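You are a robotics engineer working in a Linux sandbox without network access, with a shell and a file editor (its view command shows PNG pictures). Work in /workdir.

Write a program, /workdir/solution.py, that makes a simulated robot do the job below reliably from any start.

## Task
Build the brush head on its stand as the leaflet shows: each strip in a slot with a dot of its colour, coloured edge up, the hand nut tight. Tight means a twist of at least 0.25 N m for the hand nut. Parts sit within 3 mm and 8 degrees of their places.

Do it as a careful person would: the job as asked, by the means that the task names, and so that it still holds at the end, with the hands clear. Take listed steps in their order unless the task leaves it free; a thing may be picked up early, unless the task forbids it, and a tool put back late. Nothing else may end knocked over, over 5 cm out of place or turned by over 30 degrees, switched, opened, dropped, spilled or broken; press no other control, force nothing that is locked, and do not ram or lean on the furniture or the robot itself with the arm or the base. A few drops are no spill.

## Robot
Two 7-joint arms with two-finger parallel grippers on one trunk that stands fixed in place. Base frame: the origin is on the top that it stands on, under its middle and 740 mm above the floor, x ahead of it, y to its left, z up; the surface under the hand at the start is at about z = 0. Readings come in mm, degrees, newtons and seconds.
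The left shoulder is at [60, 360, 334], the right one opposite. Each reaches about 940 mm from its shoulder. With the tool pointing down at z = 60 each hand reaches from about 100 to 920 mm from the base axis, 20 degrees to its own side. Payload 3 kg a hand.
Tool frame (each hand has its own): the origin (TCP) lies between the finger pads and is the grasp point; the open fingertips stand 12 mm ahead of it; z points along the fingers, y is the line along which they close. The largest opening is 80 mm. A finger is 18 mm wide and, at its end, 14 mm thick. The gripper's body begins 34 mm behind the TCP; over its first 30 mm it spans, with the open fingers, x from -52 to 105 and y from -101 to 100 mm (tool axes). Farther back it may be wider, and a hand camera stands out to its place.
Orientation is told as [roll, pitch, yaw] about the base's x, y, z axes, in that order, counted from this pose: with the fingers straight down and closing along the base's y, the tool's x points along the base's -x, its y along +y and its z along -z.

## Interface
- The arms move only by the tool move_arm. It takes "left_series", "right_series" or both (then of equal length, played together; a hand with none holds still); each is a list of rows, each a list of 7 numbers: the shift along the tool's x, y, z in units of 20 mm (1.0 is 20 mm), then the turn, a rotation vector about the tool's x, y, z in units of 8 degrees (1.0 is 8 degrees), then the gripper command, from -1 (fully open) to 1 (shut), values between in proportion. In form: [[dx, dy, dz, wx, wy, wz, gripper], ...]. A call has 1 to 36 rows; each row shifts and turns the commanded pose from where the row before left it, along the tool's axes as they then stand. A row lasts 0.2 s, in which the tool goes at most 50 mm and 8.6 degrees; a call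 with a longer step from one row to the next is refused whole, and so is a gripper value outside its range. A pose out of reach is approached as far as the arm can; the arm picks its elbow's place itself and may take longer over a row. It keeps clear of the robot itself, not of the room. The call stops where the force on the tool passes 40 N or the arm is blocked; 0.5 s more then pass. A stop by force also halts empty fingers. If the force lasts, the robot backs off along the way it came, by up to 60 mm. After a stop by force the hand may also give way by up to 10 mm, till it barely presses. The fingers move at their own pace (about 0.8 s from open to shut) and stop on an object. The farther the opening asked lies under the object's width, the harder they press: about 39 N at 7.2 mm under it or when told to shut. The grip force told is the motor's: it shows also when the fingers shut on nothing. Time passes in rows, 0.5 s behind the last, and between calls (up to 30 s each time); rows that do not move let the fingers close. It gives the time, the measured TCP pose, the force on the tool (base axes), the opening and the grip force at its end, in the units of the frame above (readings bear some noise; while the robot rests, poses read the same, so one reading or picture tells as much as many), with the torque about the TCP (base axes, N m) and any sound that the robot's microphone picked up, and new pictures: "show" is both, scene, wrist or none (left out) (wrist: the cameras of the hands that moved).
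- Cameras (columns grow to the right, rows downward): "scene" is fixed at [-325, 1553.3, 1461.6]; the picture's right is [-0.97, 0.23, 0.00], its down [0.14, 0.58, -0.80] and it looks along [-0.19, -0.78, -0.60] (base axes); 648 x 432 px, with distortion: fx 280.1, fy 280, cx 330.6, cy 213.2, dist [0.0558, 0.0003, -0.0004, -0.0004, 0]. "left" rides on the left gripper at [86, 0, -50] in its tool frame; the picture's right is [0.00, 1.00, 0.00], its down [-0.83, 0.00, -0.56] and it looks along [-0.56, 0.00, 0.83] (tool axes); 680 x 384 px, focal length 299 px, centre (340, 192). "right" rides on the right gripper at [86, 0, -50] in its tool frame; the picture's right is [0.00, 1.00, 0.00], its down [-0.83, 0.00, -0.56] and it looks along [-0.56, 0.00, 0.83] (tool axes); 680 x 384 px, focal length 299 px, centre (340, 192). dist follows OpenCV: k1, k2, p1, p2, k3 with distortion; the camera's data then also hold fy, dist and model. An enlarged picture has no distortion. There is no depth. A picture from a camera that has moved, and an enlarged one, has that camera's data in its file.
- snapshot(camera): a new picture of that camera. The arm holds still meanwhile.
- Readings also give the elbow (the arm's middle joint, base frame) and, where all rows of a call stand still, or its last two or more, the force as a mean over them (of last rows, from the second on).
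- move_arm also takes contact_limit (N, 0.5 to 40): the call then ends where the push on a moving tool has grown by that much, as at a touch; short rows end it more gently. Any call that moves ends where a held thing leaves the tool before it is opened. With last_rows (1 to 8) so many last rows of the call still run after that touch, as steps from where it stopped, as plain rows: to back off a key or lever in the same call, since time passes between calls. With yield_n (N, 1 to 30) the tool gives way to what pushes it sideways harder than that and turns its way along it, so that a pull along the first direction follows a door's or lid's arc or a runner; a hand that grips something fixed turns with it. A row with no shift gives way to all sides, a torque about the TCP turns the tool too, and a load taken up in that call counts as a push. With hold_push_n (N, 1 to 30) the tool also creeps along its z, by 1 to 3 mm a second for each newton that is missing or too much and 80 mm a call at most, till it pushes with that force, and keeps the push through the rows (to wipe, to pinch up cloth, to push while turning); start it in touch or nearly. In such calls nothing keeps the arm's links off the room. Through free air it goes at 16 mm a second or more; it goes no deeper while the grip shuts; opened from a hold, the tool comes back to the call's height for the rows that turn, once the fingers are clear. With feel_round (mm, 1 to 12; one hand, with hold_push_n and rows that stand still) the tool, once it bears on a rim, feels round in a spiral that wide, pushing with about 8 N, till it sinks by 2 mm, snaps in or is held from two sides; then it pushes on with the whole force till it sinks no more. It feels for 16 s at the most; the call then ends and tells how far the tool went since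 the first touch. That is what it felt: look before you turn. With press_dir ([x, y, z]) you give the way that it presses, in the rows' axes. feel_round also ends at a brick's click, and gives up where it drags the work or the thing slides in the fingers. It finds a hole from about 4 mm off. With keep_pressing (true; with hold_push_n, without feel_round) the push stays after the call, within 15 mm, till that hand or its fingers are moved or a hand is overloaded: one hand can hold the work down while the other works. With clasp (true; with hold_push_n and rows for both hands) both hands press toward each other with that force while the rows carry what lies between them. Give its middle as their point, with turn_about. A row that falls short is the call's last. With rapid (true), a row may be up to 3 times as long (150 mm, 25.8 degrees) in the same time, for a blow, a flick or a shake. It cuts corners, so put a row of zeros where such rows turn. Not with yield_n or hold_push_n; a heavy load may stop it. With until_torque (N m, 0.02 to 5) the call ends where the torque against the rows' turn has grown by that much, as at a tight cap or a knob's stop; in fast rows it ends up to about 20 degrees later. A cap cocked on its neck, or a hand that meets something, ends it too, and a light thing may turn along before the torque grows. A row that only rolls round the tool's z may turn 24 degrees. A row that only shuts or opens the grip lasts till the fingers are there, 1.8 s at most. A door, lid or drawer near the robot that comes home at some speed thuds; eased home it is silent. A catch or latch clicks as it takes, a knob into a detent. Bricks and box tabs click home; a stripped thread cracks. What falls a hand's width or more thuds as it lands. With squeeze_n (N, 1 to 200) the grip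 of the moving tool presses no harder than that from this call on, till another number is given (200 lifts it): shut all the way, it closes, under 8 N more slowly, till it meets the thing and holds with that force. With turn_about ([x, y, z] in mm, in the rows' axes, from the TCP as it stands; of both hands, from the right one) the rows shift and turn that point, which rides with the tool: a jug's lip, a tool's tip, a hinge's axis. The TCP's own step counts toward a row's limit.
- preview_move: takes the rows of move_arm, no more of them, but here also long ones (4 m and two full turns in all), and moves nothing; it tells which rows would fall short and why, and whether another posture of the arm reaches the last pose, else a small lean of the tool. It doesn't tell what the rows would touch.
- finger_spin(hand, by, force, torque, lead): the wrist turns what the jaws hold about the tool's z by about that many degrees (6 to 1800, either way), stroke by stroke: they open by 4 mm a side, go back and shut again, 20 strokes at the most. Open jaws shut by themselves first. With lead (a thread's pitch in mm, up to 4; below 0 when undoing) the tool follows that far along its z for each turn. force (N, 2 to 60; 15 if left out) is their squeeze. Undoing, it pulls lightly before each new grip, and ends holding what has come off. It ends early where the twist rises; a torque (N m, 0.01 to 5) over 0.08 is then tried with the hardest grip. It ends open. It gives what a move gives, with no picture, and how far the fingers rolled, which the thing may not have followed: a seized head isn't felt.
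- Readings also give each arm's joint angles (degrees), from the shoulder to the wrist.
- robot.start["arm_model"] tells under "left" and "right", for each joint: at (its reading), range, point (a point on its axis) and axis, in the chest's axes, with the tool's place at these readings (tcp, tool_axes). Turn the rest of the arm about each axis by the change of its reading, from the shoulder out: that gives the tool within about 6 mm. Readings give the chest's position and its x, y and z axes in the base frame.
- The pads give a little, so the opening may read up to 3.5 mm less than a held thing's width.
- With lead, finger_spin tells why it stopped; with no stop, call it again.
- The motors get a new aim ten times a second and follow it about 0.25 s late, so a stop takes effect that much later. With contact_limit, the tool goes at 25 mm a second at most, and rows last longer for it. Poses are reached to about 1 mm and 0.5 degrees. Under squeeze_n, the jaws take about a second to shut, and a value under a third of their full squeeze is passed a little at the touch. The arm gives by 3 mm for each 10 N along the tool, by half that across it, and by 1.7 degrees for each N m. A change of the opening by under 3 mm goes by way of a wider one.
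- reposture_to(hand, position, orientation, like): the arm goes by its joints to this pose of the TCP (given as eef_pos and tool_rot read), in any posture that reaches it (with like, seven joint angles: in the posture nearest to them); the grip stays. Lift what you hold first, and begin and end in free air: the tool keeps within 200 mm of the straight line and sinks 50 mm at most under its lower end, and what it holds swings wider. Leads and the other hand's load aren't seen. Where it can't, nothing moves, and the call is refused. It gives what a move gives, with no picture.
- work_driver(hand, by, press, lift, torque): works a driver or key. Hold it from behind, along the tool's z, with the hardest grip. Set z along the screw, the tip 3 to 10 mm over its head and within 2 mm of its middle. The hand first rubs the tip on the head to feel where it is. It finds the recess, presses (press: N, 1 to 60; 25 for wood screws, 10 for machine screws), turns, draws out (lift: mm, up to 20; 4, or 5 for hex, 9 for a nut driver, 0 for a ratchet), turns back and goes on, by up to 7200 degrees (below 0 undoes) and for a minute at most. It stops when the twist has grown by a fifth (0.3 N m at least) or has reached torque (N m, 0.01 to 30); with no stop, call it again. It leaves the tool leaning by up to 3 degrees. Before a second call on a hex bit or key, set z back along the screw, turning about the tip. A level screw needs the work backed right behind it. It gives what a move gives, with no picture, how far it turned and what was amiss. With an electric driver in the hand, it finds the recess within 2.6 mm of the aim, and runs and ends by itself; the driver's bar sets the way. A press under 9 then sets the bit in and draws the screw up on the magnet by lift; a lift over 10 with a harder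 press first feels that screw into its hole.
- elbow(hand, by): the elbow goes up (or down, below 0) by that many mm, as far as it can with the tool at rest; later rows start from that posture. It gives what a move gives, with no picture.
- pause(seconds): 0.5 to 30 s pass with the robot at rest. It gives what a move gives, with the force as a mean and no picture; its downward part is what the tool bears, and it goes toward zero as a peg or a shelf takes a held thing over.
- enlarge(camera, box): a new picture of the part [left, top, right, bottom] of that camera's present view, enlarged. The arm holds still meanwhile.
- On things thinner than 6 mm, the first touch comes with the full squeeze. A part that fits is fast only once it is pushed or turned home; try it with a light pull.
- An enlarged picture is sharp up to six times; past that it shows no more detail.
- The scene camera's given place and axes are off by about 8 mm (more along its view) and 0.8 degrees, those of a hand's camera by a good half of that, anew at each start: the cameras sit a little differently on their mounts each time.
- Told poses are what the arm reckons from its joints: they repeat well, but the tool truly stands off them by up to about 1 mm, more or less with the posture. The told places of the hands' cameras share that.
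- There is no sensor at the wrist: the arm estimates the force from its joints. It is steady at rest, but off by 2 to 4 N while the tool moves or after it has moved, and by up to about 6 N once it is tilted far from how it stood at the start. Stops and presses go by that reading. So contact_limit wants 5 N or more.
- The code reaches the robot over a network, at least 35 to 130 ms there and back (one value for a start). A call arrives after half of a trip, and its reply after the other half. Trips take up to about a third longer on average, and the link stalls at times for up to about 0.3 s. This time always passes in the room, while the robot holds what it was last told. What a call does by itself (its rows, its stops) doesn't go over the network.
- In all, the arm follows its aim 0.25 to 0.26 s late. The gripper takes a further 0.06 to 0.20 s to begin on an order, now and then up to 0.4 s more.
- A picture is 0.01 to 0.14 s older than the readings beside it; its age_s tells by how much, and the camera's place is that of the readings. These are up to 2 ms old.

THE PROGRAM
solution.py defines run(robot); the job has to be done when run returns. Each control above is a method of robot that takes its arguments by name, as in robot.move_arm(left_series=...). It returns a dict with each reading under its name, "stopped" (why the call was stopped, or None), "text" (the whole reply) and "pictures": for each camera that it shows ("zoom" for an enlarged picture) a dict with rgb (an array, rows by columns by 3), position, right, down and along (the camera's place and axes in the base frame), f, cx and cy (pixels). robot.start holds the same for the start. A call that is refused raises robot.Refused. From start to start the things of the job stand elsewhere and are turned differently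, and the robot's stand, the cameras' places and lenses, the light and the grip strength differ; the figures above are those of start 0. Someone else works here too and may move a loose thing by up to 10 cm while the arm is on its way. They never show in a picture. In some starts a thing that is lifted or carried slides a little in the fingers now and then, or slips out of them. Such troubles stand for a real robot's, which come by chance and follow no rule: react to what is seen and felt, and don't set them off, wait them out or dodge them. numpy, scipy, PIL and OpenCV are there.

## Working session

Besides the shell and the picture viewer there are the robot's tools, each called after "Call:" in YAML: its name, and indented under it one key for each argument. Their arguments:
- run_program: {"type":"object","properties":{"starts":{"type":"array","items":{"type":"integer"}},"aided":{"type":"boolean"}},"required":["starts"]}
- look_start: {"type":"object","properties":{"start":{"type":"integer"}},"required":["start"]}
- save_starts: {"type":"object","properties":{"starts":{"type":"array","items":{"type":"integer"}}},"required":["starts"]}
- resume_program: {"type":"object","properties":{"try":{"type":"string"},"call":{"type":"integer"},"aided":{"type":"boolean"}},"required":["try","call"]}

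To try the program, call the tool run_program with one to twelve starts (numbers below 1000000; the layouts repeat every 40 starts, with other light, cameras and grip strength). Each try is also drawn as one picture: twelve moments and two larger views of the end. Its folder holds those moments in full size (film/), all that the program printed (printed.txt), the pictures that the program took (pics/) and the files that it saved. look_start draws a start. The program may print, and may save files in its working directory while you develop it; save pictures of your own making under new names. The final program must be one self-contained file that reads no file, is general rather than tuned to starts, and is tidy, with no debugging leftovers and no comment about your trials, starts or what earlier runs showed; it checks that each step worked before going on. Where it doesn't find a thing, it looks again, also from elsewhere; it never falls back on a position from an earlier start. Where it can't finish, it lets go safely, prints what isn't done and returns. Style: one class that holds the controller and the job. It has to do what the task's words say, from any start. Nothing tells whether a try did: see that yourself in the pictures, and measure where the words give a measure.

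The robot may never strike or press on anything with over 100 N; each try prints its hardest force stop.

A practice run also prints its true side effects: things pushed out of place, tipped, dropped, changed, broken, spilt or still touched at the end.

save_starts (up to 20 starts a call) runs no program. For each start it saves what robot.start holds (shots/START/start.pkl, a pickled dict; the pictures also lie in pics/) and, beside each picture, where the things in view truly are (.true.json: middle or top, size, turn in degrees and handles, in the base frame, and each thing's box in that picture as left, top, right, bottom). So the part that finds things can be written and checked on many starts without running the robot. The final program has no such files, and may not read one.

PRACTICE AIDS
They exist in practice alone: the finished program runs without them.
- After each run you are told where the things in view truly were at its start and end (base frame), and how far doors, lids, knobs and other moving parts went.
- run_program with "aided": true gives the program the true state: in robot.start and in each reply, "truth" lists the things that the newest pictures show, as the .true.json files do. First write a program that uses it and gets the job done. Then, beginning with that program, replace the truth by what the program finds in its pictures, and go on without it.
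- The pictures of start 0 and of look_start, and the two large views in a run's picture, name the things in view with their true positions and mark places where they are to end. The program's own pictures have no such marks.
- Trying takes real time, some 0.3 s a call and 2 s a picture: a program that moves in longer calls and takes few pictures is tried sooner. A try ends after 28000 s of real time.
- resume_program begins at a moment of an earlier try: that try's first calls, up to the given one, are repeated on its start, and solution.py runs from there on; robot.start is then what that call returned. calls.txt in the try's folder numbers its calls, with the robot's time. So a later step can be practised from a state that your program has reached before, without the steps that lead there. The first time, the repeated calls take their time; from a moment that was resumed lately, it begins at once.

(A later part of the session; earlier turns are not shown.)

```bash
cd /workdir; cat src/30_camera.py; cat dev/lib.py dev/data.py dev/t_rec.py dev/t_cal.py
```

```text
    # ------------------------------------------------------------------ cameras

    @staticmethod
    def told_camera(picture):
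        pose = shift(*picture["position"])
        axes = np.column_stack([picture["right"], picture["down"], picture["along"]])
        pose[:3, :3] = Rotation.from_matrix(axes).as_matrix()
        return pose

    def shot(self, hand, picture):
        image = cv2.GaussianBlur(np.asarray(picture["rgb"], np.float32), (0, 0), 0.7)
        return Record(hand=hand, image=image, told=self.told_camera(picture), wobble=estimate(np.eye(4), WOBBLE), f=picture["f"],
                      centre=np.array([picture["cx"], picture["cy"]]) - 0.5, tool=self.tcp(hand),
                      opening=self.now[hand + "_opening"])

    def camera(self, shot):
        return shot.told @ self.lens[shot.hand].pose @ shot.wobble.pose

    def project(self, shot, points):
        local = apply(inv(self.camera(shot)), np.atleast_2d(points))
        return shot.centre + shot.f * local[..., :2] / np.maximum(local[..., 2:], 1.0)

    def cast(self, shot, pixels, height):
        """Where the rays through the pixels meet the level plane at the height."""
        camera, pixels = self.camera(shot), np.atleast_2d(pixels)
        rays = np.column_stack([(pixels - shot.centre) / shot.f, np.ones(len(pixels))]) @ camera[:3, :3].T
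        return camera[:3, 3] + rays * (height - camera[2, 3]) / np.minimum(rays[:, 2:], -1e-3)

    def settle(self, hand):
        self.now = self.robot.move_arm(**{hand + "_series": self.rows(hand, [self.aim[hand]])})

    def wide_shot(self, hand):
        return self.shot(hand, self.robot.snapshot(camera=hand)["pictures"][hand])

    def close_shot(self, hand, point, reach):
        """An enlarged picture that shows reach mm round the point."""
        size = np.array(self.frame[::-1], float)
        local = apply(inv(self.tcp(hand) @ self.mount[hand] @ self.lens[hand].pose), np.atleast_2d(point))[0]
        depth = max(local[2], 30.0)
        half = size / size[1] * np.clip(self.focal * reach / depth, size[1] / 12, size[1] / 2)
        middle = np.clip(size / 2 + self.focal * local[:2] / depth, half, size - half)
        box = [float(value) for value in (*middle - half, *middle + half)]
        return self.shot(hand, self.robot.enlarge(camera=hand, box=box)["pictures"]["zoom"])

    def view_pose(self, hand, target, distance, slant, yaw):
        """The tool pose from which the camera sees the target, slanted from straight above, clear of the fingers."""
        sight = self.mount[hand][:3, :3] @ unit(np.array([0, -0.15, 1]))
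        pose = turn(Z, yaw) @ turn(Y, np.degrees(np.arctan2(-sight[0], sight[2])) - slant) @ DOWN
        pose[:3, 3] = target - pose[:3, :3] @ (self.mount[hand][:3, 3] + distance * sight)
        return pose

    def bearing(self, hand, point):
        offset = np.asarray(point)[:2] - self.arm[hand].shoulder[:2]
        return np.degrees(np.arctan2(offset[1], offset[0]))

    def go_look(self, hands, target, distance, slant=0.0, yaw=0.0):
        """Takes one of the hands to a view as near to the wished one as it can; gives that hand, or None."""
        ways = []
        for hand in hands:
            options = [(a, b, c) for a in (0, 60, -50) for b in (0, 15, -15, 30) for c in (0, 25, -25, 50, -50)]
            paths = [[self.view_pose(hand, target, distance + a, slant + b, self.bearing(hand, target) + yaw + c)]
                     for a, b, c in options]
            costs = [0.08 * abs(a) + 0.4 * abs(b) + 0.2 * abs(c) + 1e3 * (path[0][2, 3] < CARRY_HEIGHT - 25)
                     + 4 * (hand in self.parked) for (a, b, c), path in zip(options, paths)]
            ways += [way for way in self.plan([hand], paths, costs, 80, enough=3) if way.cost < 1e3]
        for way in sorted(ways, key=lambda way: way.cost):
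            if self.enter(way):
                self.settle(way.hand)
                return way.hand
        return None

import glob,sys,pickle,time
sys.path.insert(0,'/workdir/dev')
from data import *
_src='\n'.join(open(f).read() for f in sorted(glob.glob('/workdir/src/*.py')))
open('/tmp/_sol.py','w').write(_src)
exec(compile(_src,'/tmp/_sol.py','exec'))
np.set_printoptions(precision=2,suppress=True,linewidth=170)
KIND={'end flange':'flange','hand nut':'nut','slotted hub':'hub','spacer ring':'ring','thick washer':'washer','red brush strip':'red','blue brush strip':'blue','dressing stand':'stand'}
def job(d):
    j=BrushHeadJob(Record(start=d['start']))
    shots=[];last=None
    for s in d['shots']:
        r=Record(**s); r.raw=s['image']; r.image=cv2.GaussianBlur(s['image'].astype(np.float32),(0,0),0.7)
        r.wobble=last.wobble if last is not None and np.allclose(last.told,r.told,atol=0.02) else estimate(np.eye(4),WOBBLE)
        shots.append(r); last=r
    return j,shots
def true(d,kind): return [t for t in d['truth'] if KIND.get(t['name'])==kind]
def overlay(j,shot,parts,k=2,gain=1.0,all=False):
    im=cv2.resize(np.clip(shot.image*gain,0,255).astype(np.uint8),None,fx=k,fy=k,interpolation=cv2.INTER_CUBIC)
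    for p in parts:
        rows=j.facing(shot,p.kind,p.pose) if all else j.visible(shot,p)
        if not len(rows): continue
        px,n,sc=j.trace(shot,p.pose,rows); px=(px+0.5)*k-0.5; t=n[:,::-1]*[1,-1]*max(1,0.4*sc*k)
        for a,b in zip(px-t,px+t): cv2.line(im,tuple(np.round(a*16).astype(int)),tuple(np.round(b*16).astype(int)),(0,255,0),1,cv2.LINE_AA,4)
    return im
def vec(p): return np.array([*p[:3,3],*Rotation.from_matrix(p[:3,:3]).as_rotvec(degrees=True)])
import pickle,glob,sys,cv2,numpy as np
sys.path.insert(0,'/workdir/dev')
from show import sheet
DIRS={int(d.split('start')[-1]):d for d in sorted(glob.glob('/workdir/runs/01[45]_start*'))}
def load(n): return pickle.load(open(DIRS[n]+'/data.pkl','rb'))
from t_cal import *
import os
def cached(n):
    f='/tmp/cal%d.pkl'%n
    if os.path.exists(f):
        d=load(n); j,shots=job(d); c=pickle.load(open(f,'rb'))
        j.lens,j.stand,j.loose,j.board=c['lens'],c['stand'],c['loose'],c['board']
        for s,w in zip(shots,c['w']): s.wobble=w
        return d,j,shots
    d,j,shots=cal(n,False); pickle.dump(dict(lens=j.lens,stand=j.stand,loose=j.loose,board=j.board,w=[s.wobble for s in shots]),open(f,'wb')); return d,j,shots
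if __name__=='__main__':
    ims=[]; rng=np.random.default_rng(0); out={}
    for n in sorted(DIRS):
        d,j,shots=cached(n)
        for i,s in enumerate(shots):
            if isinstance(s.tag,str): continue
            kind,c=s.tag; t=[t for t in d['truth'] if t['centre']==c][0]; c=np.array(c)
            seed=c+rng.uniform(-4,4,3)+(Z*23 if kind=='hub' else 0)
            t0=time.time(); p=j.recognise(s,kind,seed); tl=tilt_of(p.pose); tl=min(tl,180-tl)
            e=p.pose[:3,3]-c; bad=abs(tl-t['tilt'])>3.5 or np.abs(e).max()>3 or p.share<0.7
            out[n,i]=p
            if bad:
                print(n,s.hand[0],kind,'%.1fs'%(time.time()-t0),e,'tilt %.1f/%d'%(tl,t['tilt']),'share %.2f seen %d'%(p.share,p.seen))
                ims.append(overlay(j,s,[p],1,1.3)[:,148:532])
    print(len(out),len(ims)); pickle.dump(out,open('/tmp/parts.pkl','wb'))
    if ims: sheet(ims[:20],5,'/workdir/pics/m1.png',0.8)
from lib import *
def cal(n,verbose=True):
    d=load(n); j,shots=job(d); S=true(d,'stand')[0]['centre']
    j.stand=estimate(shift(S[0]+3,S[1]-2,12),(20,20,0.2,0.05,0.05,3),'stand'); j.board=shift(S[0]-25,S[1])
    j.loose=[estimate(j.rack_pose(c,i),(3,2,0.3,0.7,0.3,1),c) for c in COLOURS for i in range(4)]
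    use=[s for s in shots if isinstance(s.tag,str)]
    also=list(j.lens.values())+list({id(s.wobble):s.wobble for s in use}.values())
    t=time.time()
    j.fit(use,[j.stand],(14,8,4,2),also)
    a=[vec(j.lens[h].pose) for h in HANDS]
    j.fit(use,[j.stand]+j.loose,(2,1,0.7),also)
    if verbose:
        print(n,'%.1fs'%(time.time()-t),'stand',vec(j.stand.pose)-[S[0],S[1],12,0,0,0],'%.2f'%j.stand.share,'strips',np.mean([vec(inv(p.prior)@p.pose) for p in j.loose],0),'%.2f'%np.mean([p.share for p in j.loose]))
        for h,b in zip(HANDS,a): print('   ',h,vec(j.lens[h].pose),vec(j.lens[h].pose)-b,np.std([vec(s.wobble.pose) for s in use if s.hand==h],0))
    return d,j,shots
if __name__=='__main__':
    for n in map(int,sys.argv[1:]): d,j,shots=cal(n)
    s=[s for s in shots if s.tag in('standzoom','cal2')]
    sheet([overlay(j,x,[j.stand]+j.loose,gain=1.3) for x in s[:2]],1,'/workdir/pics/m1.png')
```

```bash
cd /workdir; cat src/40_fit.py src/50_find.py
```

```text
    # ------------------------------------------------------------------ outlines of the things

    @staticmethod
    def edges(starts, ends, first, second, spacing, smooth=False):
        """Samples along straight edges: point, direction, the normals of both faces, and 1 if only a silhouette."""
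        rows = []
        for start, end, one, other in zip(*np.broadcast_arrays(*np.atleast_2d(starts, ends, first, second))):
            count = max(1, round(np.linalg.norm(end - start) / spacing))
            rows += [[*start + (end - start) * (k + 0.5) / count, *unit(end - start), *one, *other, smooth]
                     for k in range(count)]
        return np.array(rows)

    @staticmethod
    def polygon(radius, sides):
        """The corners of a regular polygon whose sides touch the circle, one of them on the x axis."""
        angles = (np.arange(sides) + 0.5) * 2 * np.pi / sides
        return radius / np.cos(np.pi / sides) * np.column_stack([np.cos(angles), np.sin(angles), 0 * angles])

    def loop(self, corners, face, spacing):
        """An outline that lies in a face, such as the rim of a hole."""
        return self.edges(corners, np.roll(corners, -1, 0), face, face, spacing)

    def prism(self, corners, low, high, spacing, underside=True):
        following = np.roll(corners, -1, 0)
        sides = unit(np.cross(following - corners, Z))
        rows = [self.edges(corners + high * Z, following + high * Z, Z, sides, spacing),
                self.edges(corners + low * Z, corners + high * Z, np.roll(sides, 1, 0), sides, spacing, len(corners) > 8)]
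        if underside:
            rows.append(self.edges(corners + low * Z, following + low * Z, -Z, sides, spacing))
        return np.vstack(rows)

    @staticmethod
    def turned(rows, count):
        """The samples repeated evenly round the z axis."""
        turns = [turn(Z, 360 * k / count)[:3, :3] for k in range(count)]
        return np.vstack([np.column_stack([(rows[:, :12].reshape(-1, 3) @ one.T).reshape(-1, 12), rows[:, 12]]) for one in turns])

    def hub_outline(self):
        radius, top = ROUND["hub"][0], ROUND["hub"][1] / 2 * Z
        slot = np.array([[28.9, 2.42, 0], [25.1, 2.42, 0], [24.7, 4.9, 0], [17.07, 4.9, 0]]) + top
        slot = np.vstack([slot, slot[::-1] * [1, -1, 1]])
        body = self.prism(self.polygon(radius, 40), -top[2], top[2], 6)
        body = body[(np.abs(wrap(np.degrees(np.arctan2(body[:, 1], body[:, 0])), 45)) > 3) | (body[:, 12] > 0)]
        lips = self.edges(slot[[0, -1]], slot[[0, -1]] - 2 * top, X, X, 8)
        sector = np.vstack([self.edges(slot[:-1], slot[1:], Z, Z, 3), lips,
                            self.loop(self.polygon(2.75, 8) + DOT_RADIUS * X + top, Z, 3)])
        return np.vstack([body, self.turned(sector, 8), self.loop(self.polygon(6.3, 4) + top, Z, 3)])

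    def strip_outline(self):
        colour = np.array([[29.0, 4.75, 0], [-15.9, 4.75, 0], [-15.9, -4.75, 0], [29.0, -4.75, 0]])
        head = np.array([[-21.8, 4.6, -0.2], [-28.8, 4.6, -0.2], [-28.8, -4.6, -0.2], [-21.8, -4.6, -0.2]])
        top, sides = STRIP[2] / 2 * Z, np.array([Y, -X, -Y, X])
        return np.vstack([self.edges(colour[::2] + top, colour[1::2] + top, Z, sides[::2], 3),
                          self.edges(colour[1::2] + top, colour[[2, 0]] + top, Z, [Z, X], 1.5),
                          self.edges(head[:3] + top, head[1:] + top, Z, sides[:3], 2.5),
                          self.edges(colour[0] - Y + top, colour[0] - Y - top, Y, Y, 8),
                          self.edges(colour[3] + top, colour[3] - top, X, -Y, 6),
                          self.edges(colour[2] + top, colour[2] - top, -Y, -Y, 6),
                          self.edges(head[1:3] + top, head[1:3] - 0.85 * top, -X, sides[::2], 6),
                          self.edges(colour[::2] - top, colour[1::2] - top, -Z, sides[::2], 6)])

    def stand_outline(self):
        rounding, rows = 2.5, []
        for angle in np.radians(np.arange(15, 180, 30)):
            normals = [np.sin(a) * X + np.cos(a) * Z for a in (angle - np.pi / 12, angle + np.pi / 12)]
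            middle = (65 - rounding) * X + (PLATE - rounding if angle < np.pi / 2 else rounding) * Z
            middle = middle + rounding * unit(sum(normals))
            rows.append(self.edges(middle - 60 * Y, middle + 60 * Y, *normals, 8, True))
        return np.vstack([self.turned(np.vstack(rows), 4), self.prism(self.polygon(22, 36), PLATE, COLLAR - 1, 6, False),
                          self.prism(self.polygon(6, 4), COLLAR, SHOULDER - 1.5, 6, False),
                          self.prism(self.polygon(4.85, 16), SHOULDER, TIP - 0.8, 4, False)])

    def round_outline(self, kind):
        radius, top = ROUND[kind][0] - CHAMFER[kind], ROUND[kind][1] / 2 - CHAMFER[kind]
        rows = [self.loop(self.polygon(BORE[kind], 24) + top * face, face, 3) for face in (Z, -Z)]
        if kind == "nut":
            rows += [self.prism(self.polygon(radius * np.cos(np.pi / 8), 8), top - 11.8, top, 3),
                     self.loop(self.polygon(12, 24) - top * Z, -Z, 3)]
        else:
            rows.append(self.prism(self.polygon(radius, 40), -top, top, 3))
        return np.vstack(rows)

    def outline(self, kind):
        if kind not in self.outlines:
            special = {"red": self.strip_outline, "blue": self.strip_outline, "hub": self.hub_outline, "stand": self.stand_outline}
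            self.outlines[kind] = special[kind]() if kind in special else self.round_outline(kind)
        return self.outlines[kind]

    # ------------------------------------------------------------------ fitting outlines to pictures

    def facing(self, shot, kind, pose):
        """The samples of an outline that are turned to the camera."""
        rows = self.outline(kind)
        sight = unit((inv(pose) @ self.camera(shot))[:3, 3] - rows[:, :3])
        one, other = (rows[:, 6:9] * sight).sum(1), (rows[:, 9:12] * sight).sum(1)
        shown = np.where(rows[:, 12] > 0, one * other < 0, np.maximum(one, other) > 0.12)
        return rows[shown & (np.abs((rows[:, 3:6] * sight).sum(1)) < 0.97)]

    def finger_solids(self, shot):
        blocks = ((3, 9, 7, 7, 9), (-14, 10, 13, 7, 9), (-30, 11, 20, 7, 9))
        return [self.solid(shot.tool @ shift(0, side * (shot.opening / 2 + out), z), half_x, half_y, half_z)
                for side in (1, -1) for z, half_x, out, half_y, half_z in blocks]

    def in_view(self, shot, points, screens):
        """Which points lie in the picture with none of the solids before them."""
        pixels, eye = self.project(shot, points), self.camera(shot)[:3, 3]
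        shown = ((pixels > 4) & (pixels < np.array(shot.image.shape[1::-1]) - 5)).all(1)
        rays = points[shown, None] + unit(eye - points[shown])[:, None] * np.arange(3, 150, 3.0)[:, None]
        if shown.any():
            near = [solid for solid in screens if self.gap(rays[:, ::6], [solid]).min() < 10]
            shown[shown] = self.gap(rays, near).min(1) > -0.4
        ahead = apply(inv(self.camera(shot)), points)
        on_hand = apply(inv(shot.tool), eye + unit(points - eye)[:, None] * np.arange(50, 135, 3.0)[:, None])
        fingers = self.gap(apply(shot.tool, on_hand), self.finger_solids(shot)) < 0.6
        before = np.arange(50, 135, 3.0) < np.linalg.norm(ahead, axis=1)[:, None] - 2
        return shown & (ahead[:, 2] > 20) & ~(fingers & before).any(1)

    def visible(self, shot, part):
        rows = self.facing(shot, part.kind, part.pose)
        screens = self.things(without=[part] if part.kind != "stand" else []) + self.racks()
        if self.held is not None and self.held is not part and self.held.hand == shot.hand:
            screens += self.part_solids(self.held.kind, shot.tool @ self.held.in_hand)
        return rows[self.in_view(shot, apply(part.pose, rows[:, :3]), screens)]

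    def trace(self, shot, pose, rows):
        """The samples' pixels, their unit normals in the picture, and the pixels to a mm."""
        points = apply(pose, rows[:, :3])
        pixels = self.project(shot, points)
        along = unit(self.project(shot, points + rows[:, 3:6] @ pose[:3, :3].T) - pixels)
        return pixels, along[:, ::-1] * [1, -1], shot.f / np.linalg.norm(pose[:3, 3] - self.camera(shot)[:3, 3])

    def match(self, shot, part, rows, reach):
        """The picture's nearest clear edge within reach mm of each sample."""
        pixels, normals, scale = self.trace(shot, part.pose, rows)
        span = max(reach * scale, 2.0)
        offsets = np.arange(-np.ceil(span) - 2, np.ceil(span) + 2.1, 1.0)
        beside = np.linspace(-1, 1, 5)[:, None, None, None] * np.clip(0.7 * scale, 0.7, 4) * normals[:, None, ::-1] * [1, -1]
        grid = (pixels[:, None] + offsets[:, None] * normals[:, None] + beside).astype(np.float32)
        profile = np.mean([cv2.remap(shot.image, *np.moveaxis(layer, -1, 0), cv2.INTER_CUBIC, borderMode=cv2.BORDER_REPLICATE)
                           for layer in grid], 0)
        slope = np.linalg.norm(profile[:, 2:] - profile[:, :-2], axis=2)
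        before, here, after = slope[:, :-2], slope[:, 1:-1], slope[:, 2:]
        contrast = here / (profile[:, 2:-2].mean(2) + 40)
        merit = np.sqrt(np.minimum(contrast, 0.6)) * np.exp(-(offsets[2:-2] / span) ** 2)
        merit *= (here >= before) & (here > after) & (contrast > 0.05)
        best = np.arange(len(rows)), merit.argmax(1)
        offset = offsets[2:-2][best[1]] + 0.5 * (before - after)[best] / np.minimum((before - 2 * here + after)[best], -1e-6)
        found = merit[best] > 0
        return Record(shot=shot, part=part, points=rows[found, :3], normals=normals[found], scale=scale, span=span,
                      pixels=(pixels + offset[:, None] * normals)[found], count=len(rows),
                      strength=np.minimum(contrast[best][found] / 0.15, 1))

    def misfit(self, match):
        """How far, in pixels, each matched sample lies from its edge."""
        return ((self.project(match.shot, apply(match.part.pose, match.points)) - match.pixels) * match.normals).sum(1)

    def adjust(self, matches, unknowns):
        """One robust Gauss-Newton step of the unknown poses, each held by its prior."""
        place = {id(unknown): slice(6 * i, 6 * i + 6) for i, unknown in enumerate(unknowns)}
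        weights = np.concatenate([np.concatenate([u.sigma[:3], np.radians(u.sigma[3:])]) ** -2.0 for u in unknowns])
        drifts = [inv(unknown.prior) @ unknown.pose for unknown in unknowns]
        normal = np.diag(weights)
        slope = weights * np.concatenate([[*d[:3, 3], *Rotation.from_matrix(d[:3, :3]).as_rotvec()] for d in drifts])
        for match in matches:
            shot, relative = match.shot, inv(self.camera(match.shot)) @ match.part.pose
            local, error = apply(relative, match.points), self.misfit(match)
            pull = shot.f / local[:, 2:] * np.column_stack([match.normals, -(match.normals * local[:, :2]).sum(1) / local[:, 2]])
            own = pull @ relative[:3, :3]
            seen = -np.hstack([pull, np.cross(local, pull)])
            blocks = [(place.get(id(unknown)), block) for unknown, block in (
                (match.part, np.hstack([own, np.cross(match.points, own)])), (shot.wobble, seen), (self.lens[shot.hand], seen))]
            noise = np.hypot(0.25, 0.08 * match.scale) * np.sqrt(max(1, len(error) / 25))
            weight = match.strength / (1 + (error / (0.3 * match.span)) ** 2) ** 2 / noise ** 2
            for rows, one in (block for block in blocks if block[0]):
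                slope[rows] += one.T @ (weight * error)
                for columns, other in (block for block in blocks if block[0]):
                    normal[rows, columns] += one.T @ (weight[:, None] * other)
        for unknown, step in zip(unknowns, np.linalg.solve(normal, -slope).reshape(-1, 6)):
            unknown.pose = unknown.pose @ shift(*step[:3]) @ turn(step[3:], np.degrees(1))

    def fit(self, shots, parts, reaches, also=()):
        """Moves the parts (and also the other unknowns) till their outlines lie on the pictures' edges.

        Each part gets the share of its visible outline that was found.
        """
        for reach in reaches:
            seen = [(shot, part, self.visible(shot, part)) for shot in shots for part in parts]
            matches = [self.match(shot, part, rows, reach) for shot, part, rows in seen if len(rows) >= 12]
            for _ in range(3):
                self.adjust(matches, [*parts, *also])
        for part in parts:
            own = [match for match in matches if match.part is part]
            found = sum(match.strength[np.abs(self.misfit(match)) < 0.7 + 0.25 * match.scale].sum() for match in own)
            part.seen = sum(match.count for match in own)
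            part.share = found / max(part.seen, 1)
    # ------------------------------------------------------------------ recognising things

    @staticmethod
    def hues(colours):
        """Redness, blueness and brightness on a log scale, where a colour cast is only an offset."""
        red, green, blue = np.moveaxis(np.log(np.maximum(colours, 0) + 6), -1, 0)
        return np.stack([red - green, blue - green, (red + green + blue) / 3], -1)

    def learn_wood(self, shot):
        """Takes the bench's colour in a wide picture as that camera's reference."""
        hues = self.hues(shot.image[::4, ::4]).reshape(-1, 3)
        wooden = hues[np.hypot(hues[:, 0] - 0.14, hues[:, 1] + 0.38) < 0.2]
        if len(wooden) > 500 or shot.hand not in self.wood:
            self.wood[shot.hand] = np.median(wooden if len(wooden) else hues, 0)

    def tint(self, shot, kind, points):
        """How much the picture has the colour of this kind of thing at the points, from 0 to 1; 0 outside it."""
        pixels = self.project(shot, points.reshape(-1, 3)).astype(np.float32).reshape(len(points), -1, 2)
        colours = cv2.remap(shot.image, pixels[..., 0], pixels[..., 1], cv2.INTER_LINEAR, borderValue=(-1, -1, -1))
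        red, blue, light = np.moveaxis(self.hues(colours) - self.wood[shot.hand], -1, 0)
        grey = ramp(blue, 0.03, 0.13) * ramp(red, 0.04, -0.01) * ramp(blue, 0.46, 0.36)
        tints = {"red": lambda: ramp(red, 0.05, 0.35) * ramp(blue, -0.12, 0.0),
                 "blue": lambda: ramp(red, -0.16, -0.27) * ramp(blue, 0.38, 0.52),
                 "stand": lambda: ramp(red, -0.1, -0.16) * ramp(blue, 0.25, 0.32) * ramp(blue, 0.56, 0.46) * ramp(light, 0.1, -0.1),
                 "ring": lambda: grey * ramp(red, -0.19, -0.14) * ramp(light, 0.05, -0.25),
                 "flange": lambda: ramp(blue, -0.08, -0.25) * ramp(red, 0.3, 0.22),
                 "nut": lambda: ramp(red, 0.17, 0.3) * ramp(blue, 0.03, -0.05),
                 "dot": lambda: ramp(red, 0.0, 0.15) * ramp(blue, 0.02, 0.09),
                 "hub": lambda: grey, "washer": lambda: grey * ramp(light, -0.5, -0.3),
                 "leaflet": lambda: grey * ramp(light, -0.3, 0.0)}
        return (tints[kind]() * (colours[..., 1] >= 0)).astype(np.float32).reshape(points.shape[:-1])
< truncated lines 227-234 >
...d
    def ring_mean(values, inner, outer):
        """The mean of a map over the ring between two radii round each of its points."""
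        steps = np.arange(-(outer // GRID), outer // GRID + 1) * GRID
        radii = np.hypot(*np.meshgrid(steps, steps))
        kernel = ((radii >= inner) & (radii <= outer)).astype(np.float32)
        return cv2.filter2D(values, -1, kernel / kernel.sum(), borderType=cv2.BORDER_CONSTANT)

    @staticmethod
    def peaks(values, least, apart, most):
        """The cells of a map's local maxima, highest first."""
        size = int(apart / GRID) * 2 + 1
        smooth = cv2.GaussianBlur(values, (0, 0), 1.5)
        cells = np.argwhere((smooth >= cv2.dilate(smooth, np.ones((size, size)))) & (smooth > least))
        return [tuple(cell) for cell in cells[np.argsort(-smooth[tuple(cells.T)])][:most]]

    def spot_kit(self, shot):
        """The likeliest pose of the stand, as a dark square between the two rows of strips, with its score."""
        grid = self.level_grid(BOARD_TOP + PLATE)
        slate = self.tint(shot, "stand", grid)
        square = self.ring_mean(slate, 28, 68) - 0.7 * self.ring_mean(slate, 92, 104)
        along = np.stack(np.meshgrid(np.arange(-55, 95, 3.0), np.arange(-20, 21, 5.0), [STRIP[2]]), -1).reshape(-1, 3)
        best = (0.0, None)
        for cell in self.peaks(square, 0.25, 40, 6):
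            for yaw in np.arange(0, 360, 3.0):
                pose = shift(*grid[cell][:2], BOARD_TOP) @ turn(Z, yaw)
                rows = [self.tint(shot, colour, apply(pose, along + side * 160 * Y)).mean() for colour, side in zip(COLOURS, (1, -1))]
                around = self.tint(shot, "stand", apply(pose, self.loop(self.polygon(57, 4) + PLATE * Z, Z, 10)[:, :3])).mean()
                score = square[cell] * around * np.prod(np.minimum(rows, 0.25) / 0.25) ** 0.5
                best = max(best, (score, pose), key=lambda entry: entry[0])
        return best

    def spot_leaflet(self, shots):
        """The pose of the middle of the leaflet's lower edge, which shows as a white line behind the board."""
        across, along = np.arange(125, 260, 1.5), np.arange(-330, 331, 6.0)
        line = np.stack(np.meshgrid(across, along, [1.0], indexing="ij"), -1)[:, :, 0]
        best = (0.0, None)
        for yaw in np.arange(-10, 10.1, 1.0):
            frame = self.board @ shift(190) @ turn(Z, yaw) @ shift(-190)
            points = apply(frame, line)
            white = np.sort([self.tint(shot, "leaflet", points) for shot in shots], 0)[-3:].mean(0)
            step = white[3:] - np.maximum.accumulate(white, 0)[:-3]
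            score = cv2.blur(np.maximum(step, 0), (70, 1), borderType=cv2.BORDER_CONSTANT)
            i, k = np.unravel_index(score.argmax(), score.shape)
            best = max(best, (score[i, k], frame @ shift(across[i] + 2.25, along[k])), key=lambda entry: entry[0])
        return best[1] if best[0] > 0.3 else None

    def seed_map(self, shot, kind, grid):
        """Where the picture has the colour and the size of a part of this kind."""
        tint = self.tint(shot, kind, grid)
        if kind in COLOURS:
            return self.ring_mean(tint, 0, 22) ** 0.5
        if kind == "hub":
            dots = self.ring_mean(self.tint(shot, "dot", grid), 9, 17)
            return (0.25 + 0.75 * ramp(dots, 0, 0.16) * ramp(dots, 0.5, 0.35)) * ramp(self.ring_mean(tint, 0, 26), 0.1, 0.6)
        radius = ROUND[kind][0]
        return self.ring_mean(tint, radius / 3, radius) - 0.7 * self.ring_mean(tint, radius + 8, radius + 14)

    def candidates(self, kind, shots):
        """Places where the wide pictures agree that an unknown part of this kind could lie, likeliest first."""
        grid = self.level_grid({"hub": 56.0, "washer": 20.0, "red": 30.0, "blue": 30.0}.get(kind, 14.0))
        feet = grid * [1, 1, 0] + Z
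        ahead, aside, _ = np.moveaxis(apply(inv(self.board), feet), -1, 0)
        robot = self.trunk() + self.body("left") + self.body("right")
        free = self.gap(feet, self.leaflet_solids() + robot) > (17 if kind == "hub" else -8)
        maps = [self.seed_map(shot, kind, grid) * (free & (ahead < 230) & (np.abs(aside) < 480)) for shot in shots]
        cells = self.peaks(np.max(maps, 0), 0.2, 16, 60)
        if not cells:
            return []
        rows, columns = np.array(cells).T
        screens = robot + self.things()[1:]
        seen = np.array([self.in_view(shot, grid[rows, columns], screens) for shot in shots])
        scores = np.array([cv2.dilate(one, np.ones((11, 11)))[rows, columns] for one in maps])
        rating = (scores * seen).sum(0) / (seen.sum(0) + 0.5)
        return [(rating[i], grid[cells[i]]) for i in np.argsort(-rating) if rating[i] > 0.12]

    def edge_maps(self, shot, point, half):
        """For eight directions, how clearly an edge lies across them, on a grid of 1 mm round the point."""
        scale = shot.f / apply(inv(self.camera(shot)), point[None])[0, 2]
        middle = self.project(shot, point)[0]
        smooth = cv2.GaussianBlur(shot.image, (0, 0), 0.45 * scale) if scale > 1.5 else shot.image
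        to_picture = np.column_stack([scale * np.eye(2), middle - scale * half])
        patch = np.log(25 + cv2.warpAffine(smooth, to_picture, (2 * half + 1,) * 2, borderMode=cv2.BORDER_REPLICATE,
                                           flags=cv2.INTER_LINEAR | cv2.WARP_INVERSE_MAP))
        dx, dy = cv2.Sobel(patch, -1, 1, 0) / 8, cv2.Sobel(patch, -1, 0, 1) / 8
        even, odd, total = (dx * dx - dy * dy).sum(2), 2 * (dx * dy).sum(2), (dx * dx + dy * dy).sum(2)
        maps = [np.maximum(even * np.cos(angle) + odd * np.sin(angle), 0) / (total + 0.006)
                for angle in np.arange(8) * np.pi / 4]
        return np.array([cv2.GaussianBlur(one.astype(np.float32), (0, 0), 0.7) for one in maps]), middle, scale

    def rank_poses(self, shot, kind, poses, slack):
        """Shifts each pose across the view, by slack mm at most, onto the picture's edges; best first."""
        half = (130 if kind == "stand" else 75) + slack
        maps, middle, scale = self.edge_maps(shot, np.mean(poses, 0)[:3, 3], half)
        windows = np.lib.stride_tricks.sliding_window_view(maps, (2 * slack + 1,) * 2, (1, 2))
        camera, ranked = self.camera(shot), []
        for pose in poses:
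            rows = self.facing(shot, kind, pose)
            pixels, normals, _ = self.trace(shot, pose, rows[::1 + len(rows) // 160])
            cells = np.clip(np.round((pixels - middle) / scale).astype(int) + half - slack, 0, windows.shape[1] - 1)
            bins = np.round(np.arctan2(normals[:, 1], normals[:, 0]) * 8 / np.pi).astype(int) % 8
            scores = windows[bins, cells[:, 1], cells[:, 0]].mean(0)
            down, right = np.array(np.unravel_index(scores.argmax(), scores.shape)) - slack
            ranked.append((scores.max(), shift(*camera[:3, :3] @ [right, down, 0]) @ pose))
        return sorted(ranked, key=lambda entry: -entry[0])

    def floor_at(self, point):
        """The height of the bench, the board, the washer's post or the stand's plate under the point."""
        heights = np.array([BOARD_TOP + PLATE, POST_TOP, BOARD_TOP, 0.0])
        floors = self.ground() + self.part_solids("stand", self.stand.pose)[:1] + [self.post()]
        return heights[np.argmax(self.gap(np.array([[*point[:2], height - 1] for height in heights]), floors) < 0)]

    def resting_turns(self, kind):
        """The ways in which a part can be turned when it lies somewhere, each with the height of its middle."""
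        if kind in COLOURS:
            return [(turn(Z, heading) @ turn(X, roll), STRIP[1 if abs(roll) == 90 else 2] / 2 + 8 * (abs(roll) in (70, 110)))
                    for heading in range(0, 360, 8) for roll in (0, 70, -70, 90, -90, 110, -110)]
        radius, height = ROUND[kind]
        turns = []
        for tilt in range(0, 181 if kind == "nut" else 91, 15):
            lean = np.radians(tilt)
            middle = radius * np.sin(lean) + height / 2 * abs(np.cos(lean))
            turns += [(turn(Z, heading) @ turn(Y, tilt) @ turn(Z, spin), middle)
                      for heading in np.linspace(0, 360, max(1, round(24 * np.sin(lean))), endpoint=False)
                      for spin in {"hub": range(0, 45, 9), "nut": range(0, 45, 15)}.get(kind, [0])]
        return turns

    def best_fit(self, shot, kind, poses, slack, sigma):
        """Fits the few distinct poses that lie best on the picture's edges, and gives the best of these fits."""
        fits, tried = [], []
        for _, pose in self.rank_poses(shot, kind, poses, slack)[:25]:
            axes = slice(0, 3) if kind in COLOURS else slice(2, 3)
            if len(tried) < 5 and all((pose[:3, axes] * other[:3, axes]).sum(0).min() < 0.97 for other in tried):
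                tried.append(pose)
                fits.append(estimate(pose, sigma, kind))
                self.fit([shot], fits[-1:], (3, 2, 1.2, 0.7))
        return max(fits, key=lambda part: part.seen * (part.share - 0.5))

    def recognise(self, shot, kind, point, slack=10):
        """The part of this kind that lies toward the point, or None if the picture shows none."""
        pixel, floor, poses = self.project(shot, point), self.floor_at(point), []
        for pose, middle in self.resting_turns(kind):
            mark = pose[:3, 2] * ROUND["hub"][1] / 2 * (kind == "hub" and pose[2, 2] > 0.4)
            rest = floor if np.abs(pose[2, :3]).max() > 0.99 or kind in COLOURS else max(0.0, floor - BOARD_TOP)
            poses.append(shift(*self.cast(shot, pixel, rest + middle + mark[2])[0] - mark) @ pose)
        part = self.best_fit(shot, kind, poses, slack + 10 * (kind in COLOURS), (5, 5, 5, 12, 12, 12))
        self.lay_flat(shot, part)
        if kind == "hub" and part.share > 0.7 and part.pose[2, 2] > 0.5 and self.likeness(shot, part) < 0.2:
            part.pose = part.pose @ turn(X, 180)
            return part
        return part if self.is_seen(shot, part) else None

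    def lay_flat(self, shot, part):
        """Sets a part that seems nearly level flat on its floor, if the picture bears that out."""
        if part.kind in ("ring", "flange", "washer") and part.pose[2, 2] < 0:
            part.pose = part.pose @ turn(X, 180)
        if part.kind in COLOURS or tilt_of(part.pose) > 14:
            return
        height = self.floor_at(part.pose[:3, 3]) + ROUND[part.kind][1] / 2
        middle = self.cast(shot, self.project(shot, part.pose[:3, 3]), height)[0]
        flat = estimate(shift(*middle) @ turn(Z, yaw_of(part.pose)), (4, 4, 0.4, 0.1, 0.1, 8), part.kind)
        self.fit([shot], [flat], (2, 1.2, 0.7))
        if flat.share > part.share - 0.08 and abs(height - part.pose[2, 3]) < 11:
            part.pose, part.share, part.seen = flat.pose, flat.share, flat.seen

    def is_seen(self, shot, part):
        """Whether enough of a fitted part's outline was found, with the right colour in it."""
        sideways = part.kind == "hub" and part.pose[2, 2] < 0.5
        return (part.seen >= 40 and part.share > (0.55 if part.kind in COLOURS or sideways else 0.7)
                and (sideways or self.likeness(shot, part) > (0.3 if part.share < 0.85 else 0.1)))

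    def likeness(self, shot, part):
        """How well the face of a fitted part has the colour of its kind; turns a hub so that red lies on its x axis."""
        if part.kind in COLOURS:
            return self.tint(shot, part.kind, apply(part.pose, np.outer(np.arange(-10, 26, 3.0), X) + STRIP[2] / 2 * Z)).mean()
        radius, height = ROUND[part.kind]
        face = height / 2 * Z * np.sign((inv(part.pose) @ self.camera(shot))[2, 3])
        if part.kind != "hub":
            return self.tint(shot, part.kind, apply(part.pose, self.polygon((radius + BORE[part.kind]) / 2, 16) + face)).mean()
        dots = self.tint(shot, "dot", apply(part.pose, self.turned(np.array([[*DOT_RADIUS * X + face] + [0] * 10]), 8)[:, :3]))
        if dots[1::2].sum() > dots[::2].sum():
            part.pose = part.prior = part.pose @ turn(Z, 45)
        return abs(dots[::2].mean() - dots[1::2].mean())

    def sees(self, hand, point):
        """Whether the hand's camera now looks down at the point from near enough."""
        shot = Record(hand=hand, image=np.empty(self.frame), told=self.tcp(hand) @ self.mount[hand], tool=self.tcp(hand),
                      wobble=estimate(np.eye(4), WOBBLE), f=self.focal, centre=np.array(self.frame[::-1]) / 2,
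                      opening=self.now[hand + "_opening"])
        sight = self.camera(shot)[:3, 3] - point
        around = point + np.vstack([self.polygon(40, 8), 30 * Z])
        return np.linalg.norm(sight) < 380 and unit(sight)[2] > 0.88 and self.in_view(shot, around, self.things()[1:4]).all()

    def examine(self, kind, point):
        """Takes a close look at the point; adds and gives the part of this kind that lies there, if it is new."""
        hand = next((hand for hand in HANDS if hand not in self.parked and self.sees(hand, point)), None)
        hand = hand or self.go_look(HANDS, point, 290)
        part = hand and self.recognise(self.close_shot(hand, point, 55), kind, point)
        if not part or any(np.linalg.norm(part.pose[:3, 3] - other.pose[:3, 3]) < 12 for other in self.loose + self.built
                           if other.kind == kind):
            return None
        self.loose = [other for other in self.loose if np.linalg.norm(other.pose[:3, 3] - part.pose[:3, 3]) > 12] + [part]
        return part

    def loose_parts(self, kind):
        return [part for part in self.loose if part.kind == kind]

    def look_for(self, kind, shots, count, most=4):
        """Examines the likeliest places in the pictures till count loose parts of the kind are known."""
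        for _, point in self.candidates(kind, shots):
            if len(self.loose_parts(kind)) >= count or most == 0:
                break
            if self.gap(point[None], self.things()[1:])[0] > 0:
                most -= 1
                self.examine(kind, point)
        return len(self.loose_parts(kind)) >= count

    def wide_look(self, hands, target, distance, slant=0.0, yaw=0.0):
        """A wide picture of the target in a list, which is empty if no hand gets there."""
        hand = self.go_look(hands, np.asarray(target, float), distance, slant, yaw)
        if hand is None:
            return []
        shot = self.wide_shot(hand)
        self.learn_wood(shot)
        return [shot]

    def search(self, kind, count, near):
        """Looks round the point and then over the whole bench till count loose parts of the kind are known."""
        places = [(-60, 200), (-60, -200), (-150, 0), (90, 0), (40, 330), (40, -330), (-170, 250), (-170, -250)]
        for target in [near * [1, 1, 0]] + [apply(self.board, np.array([[x, y, 0.0]]))[0] for x, y in places]:
            shots = self.wide_look(HANDS, target, 380)
            if shots and self.look_for(kind, shots, count, 3):
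                return True
        return False
```

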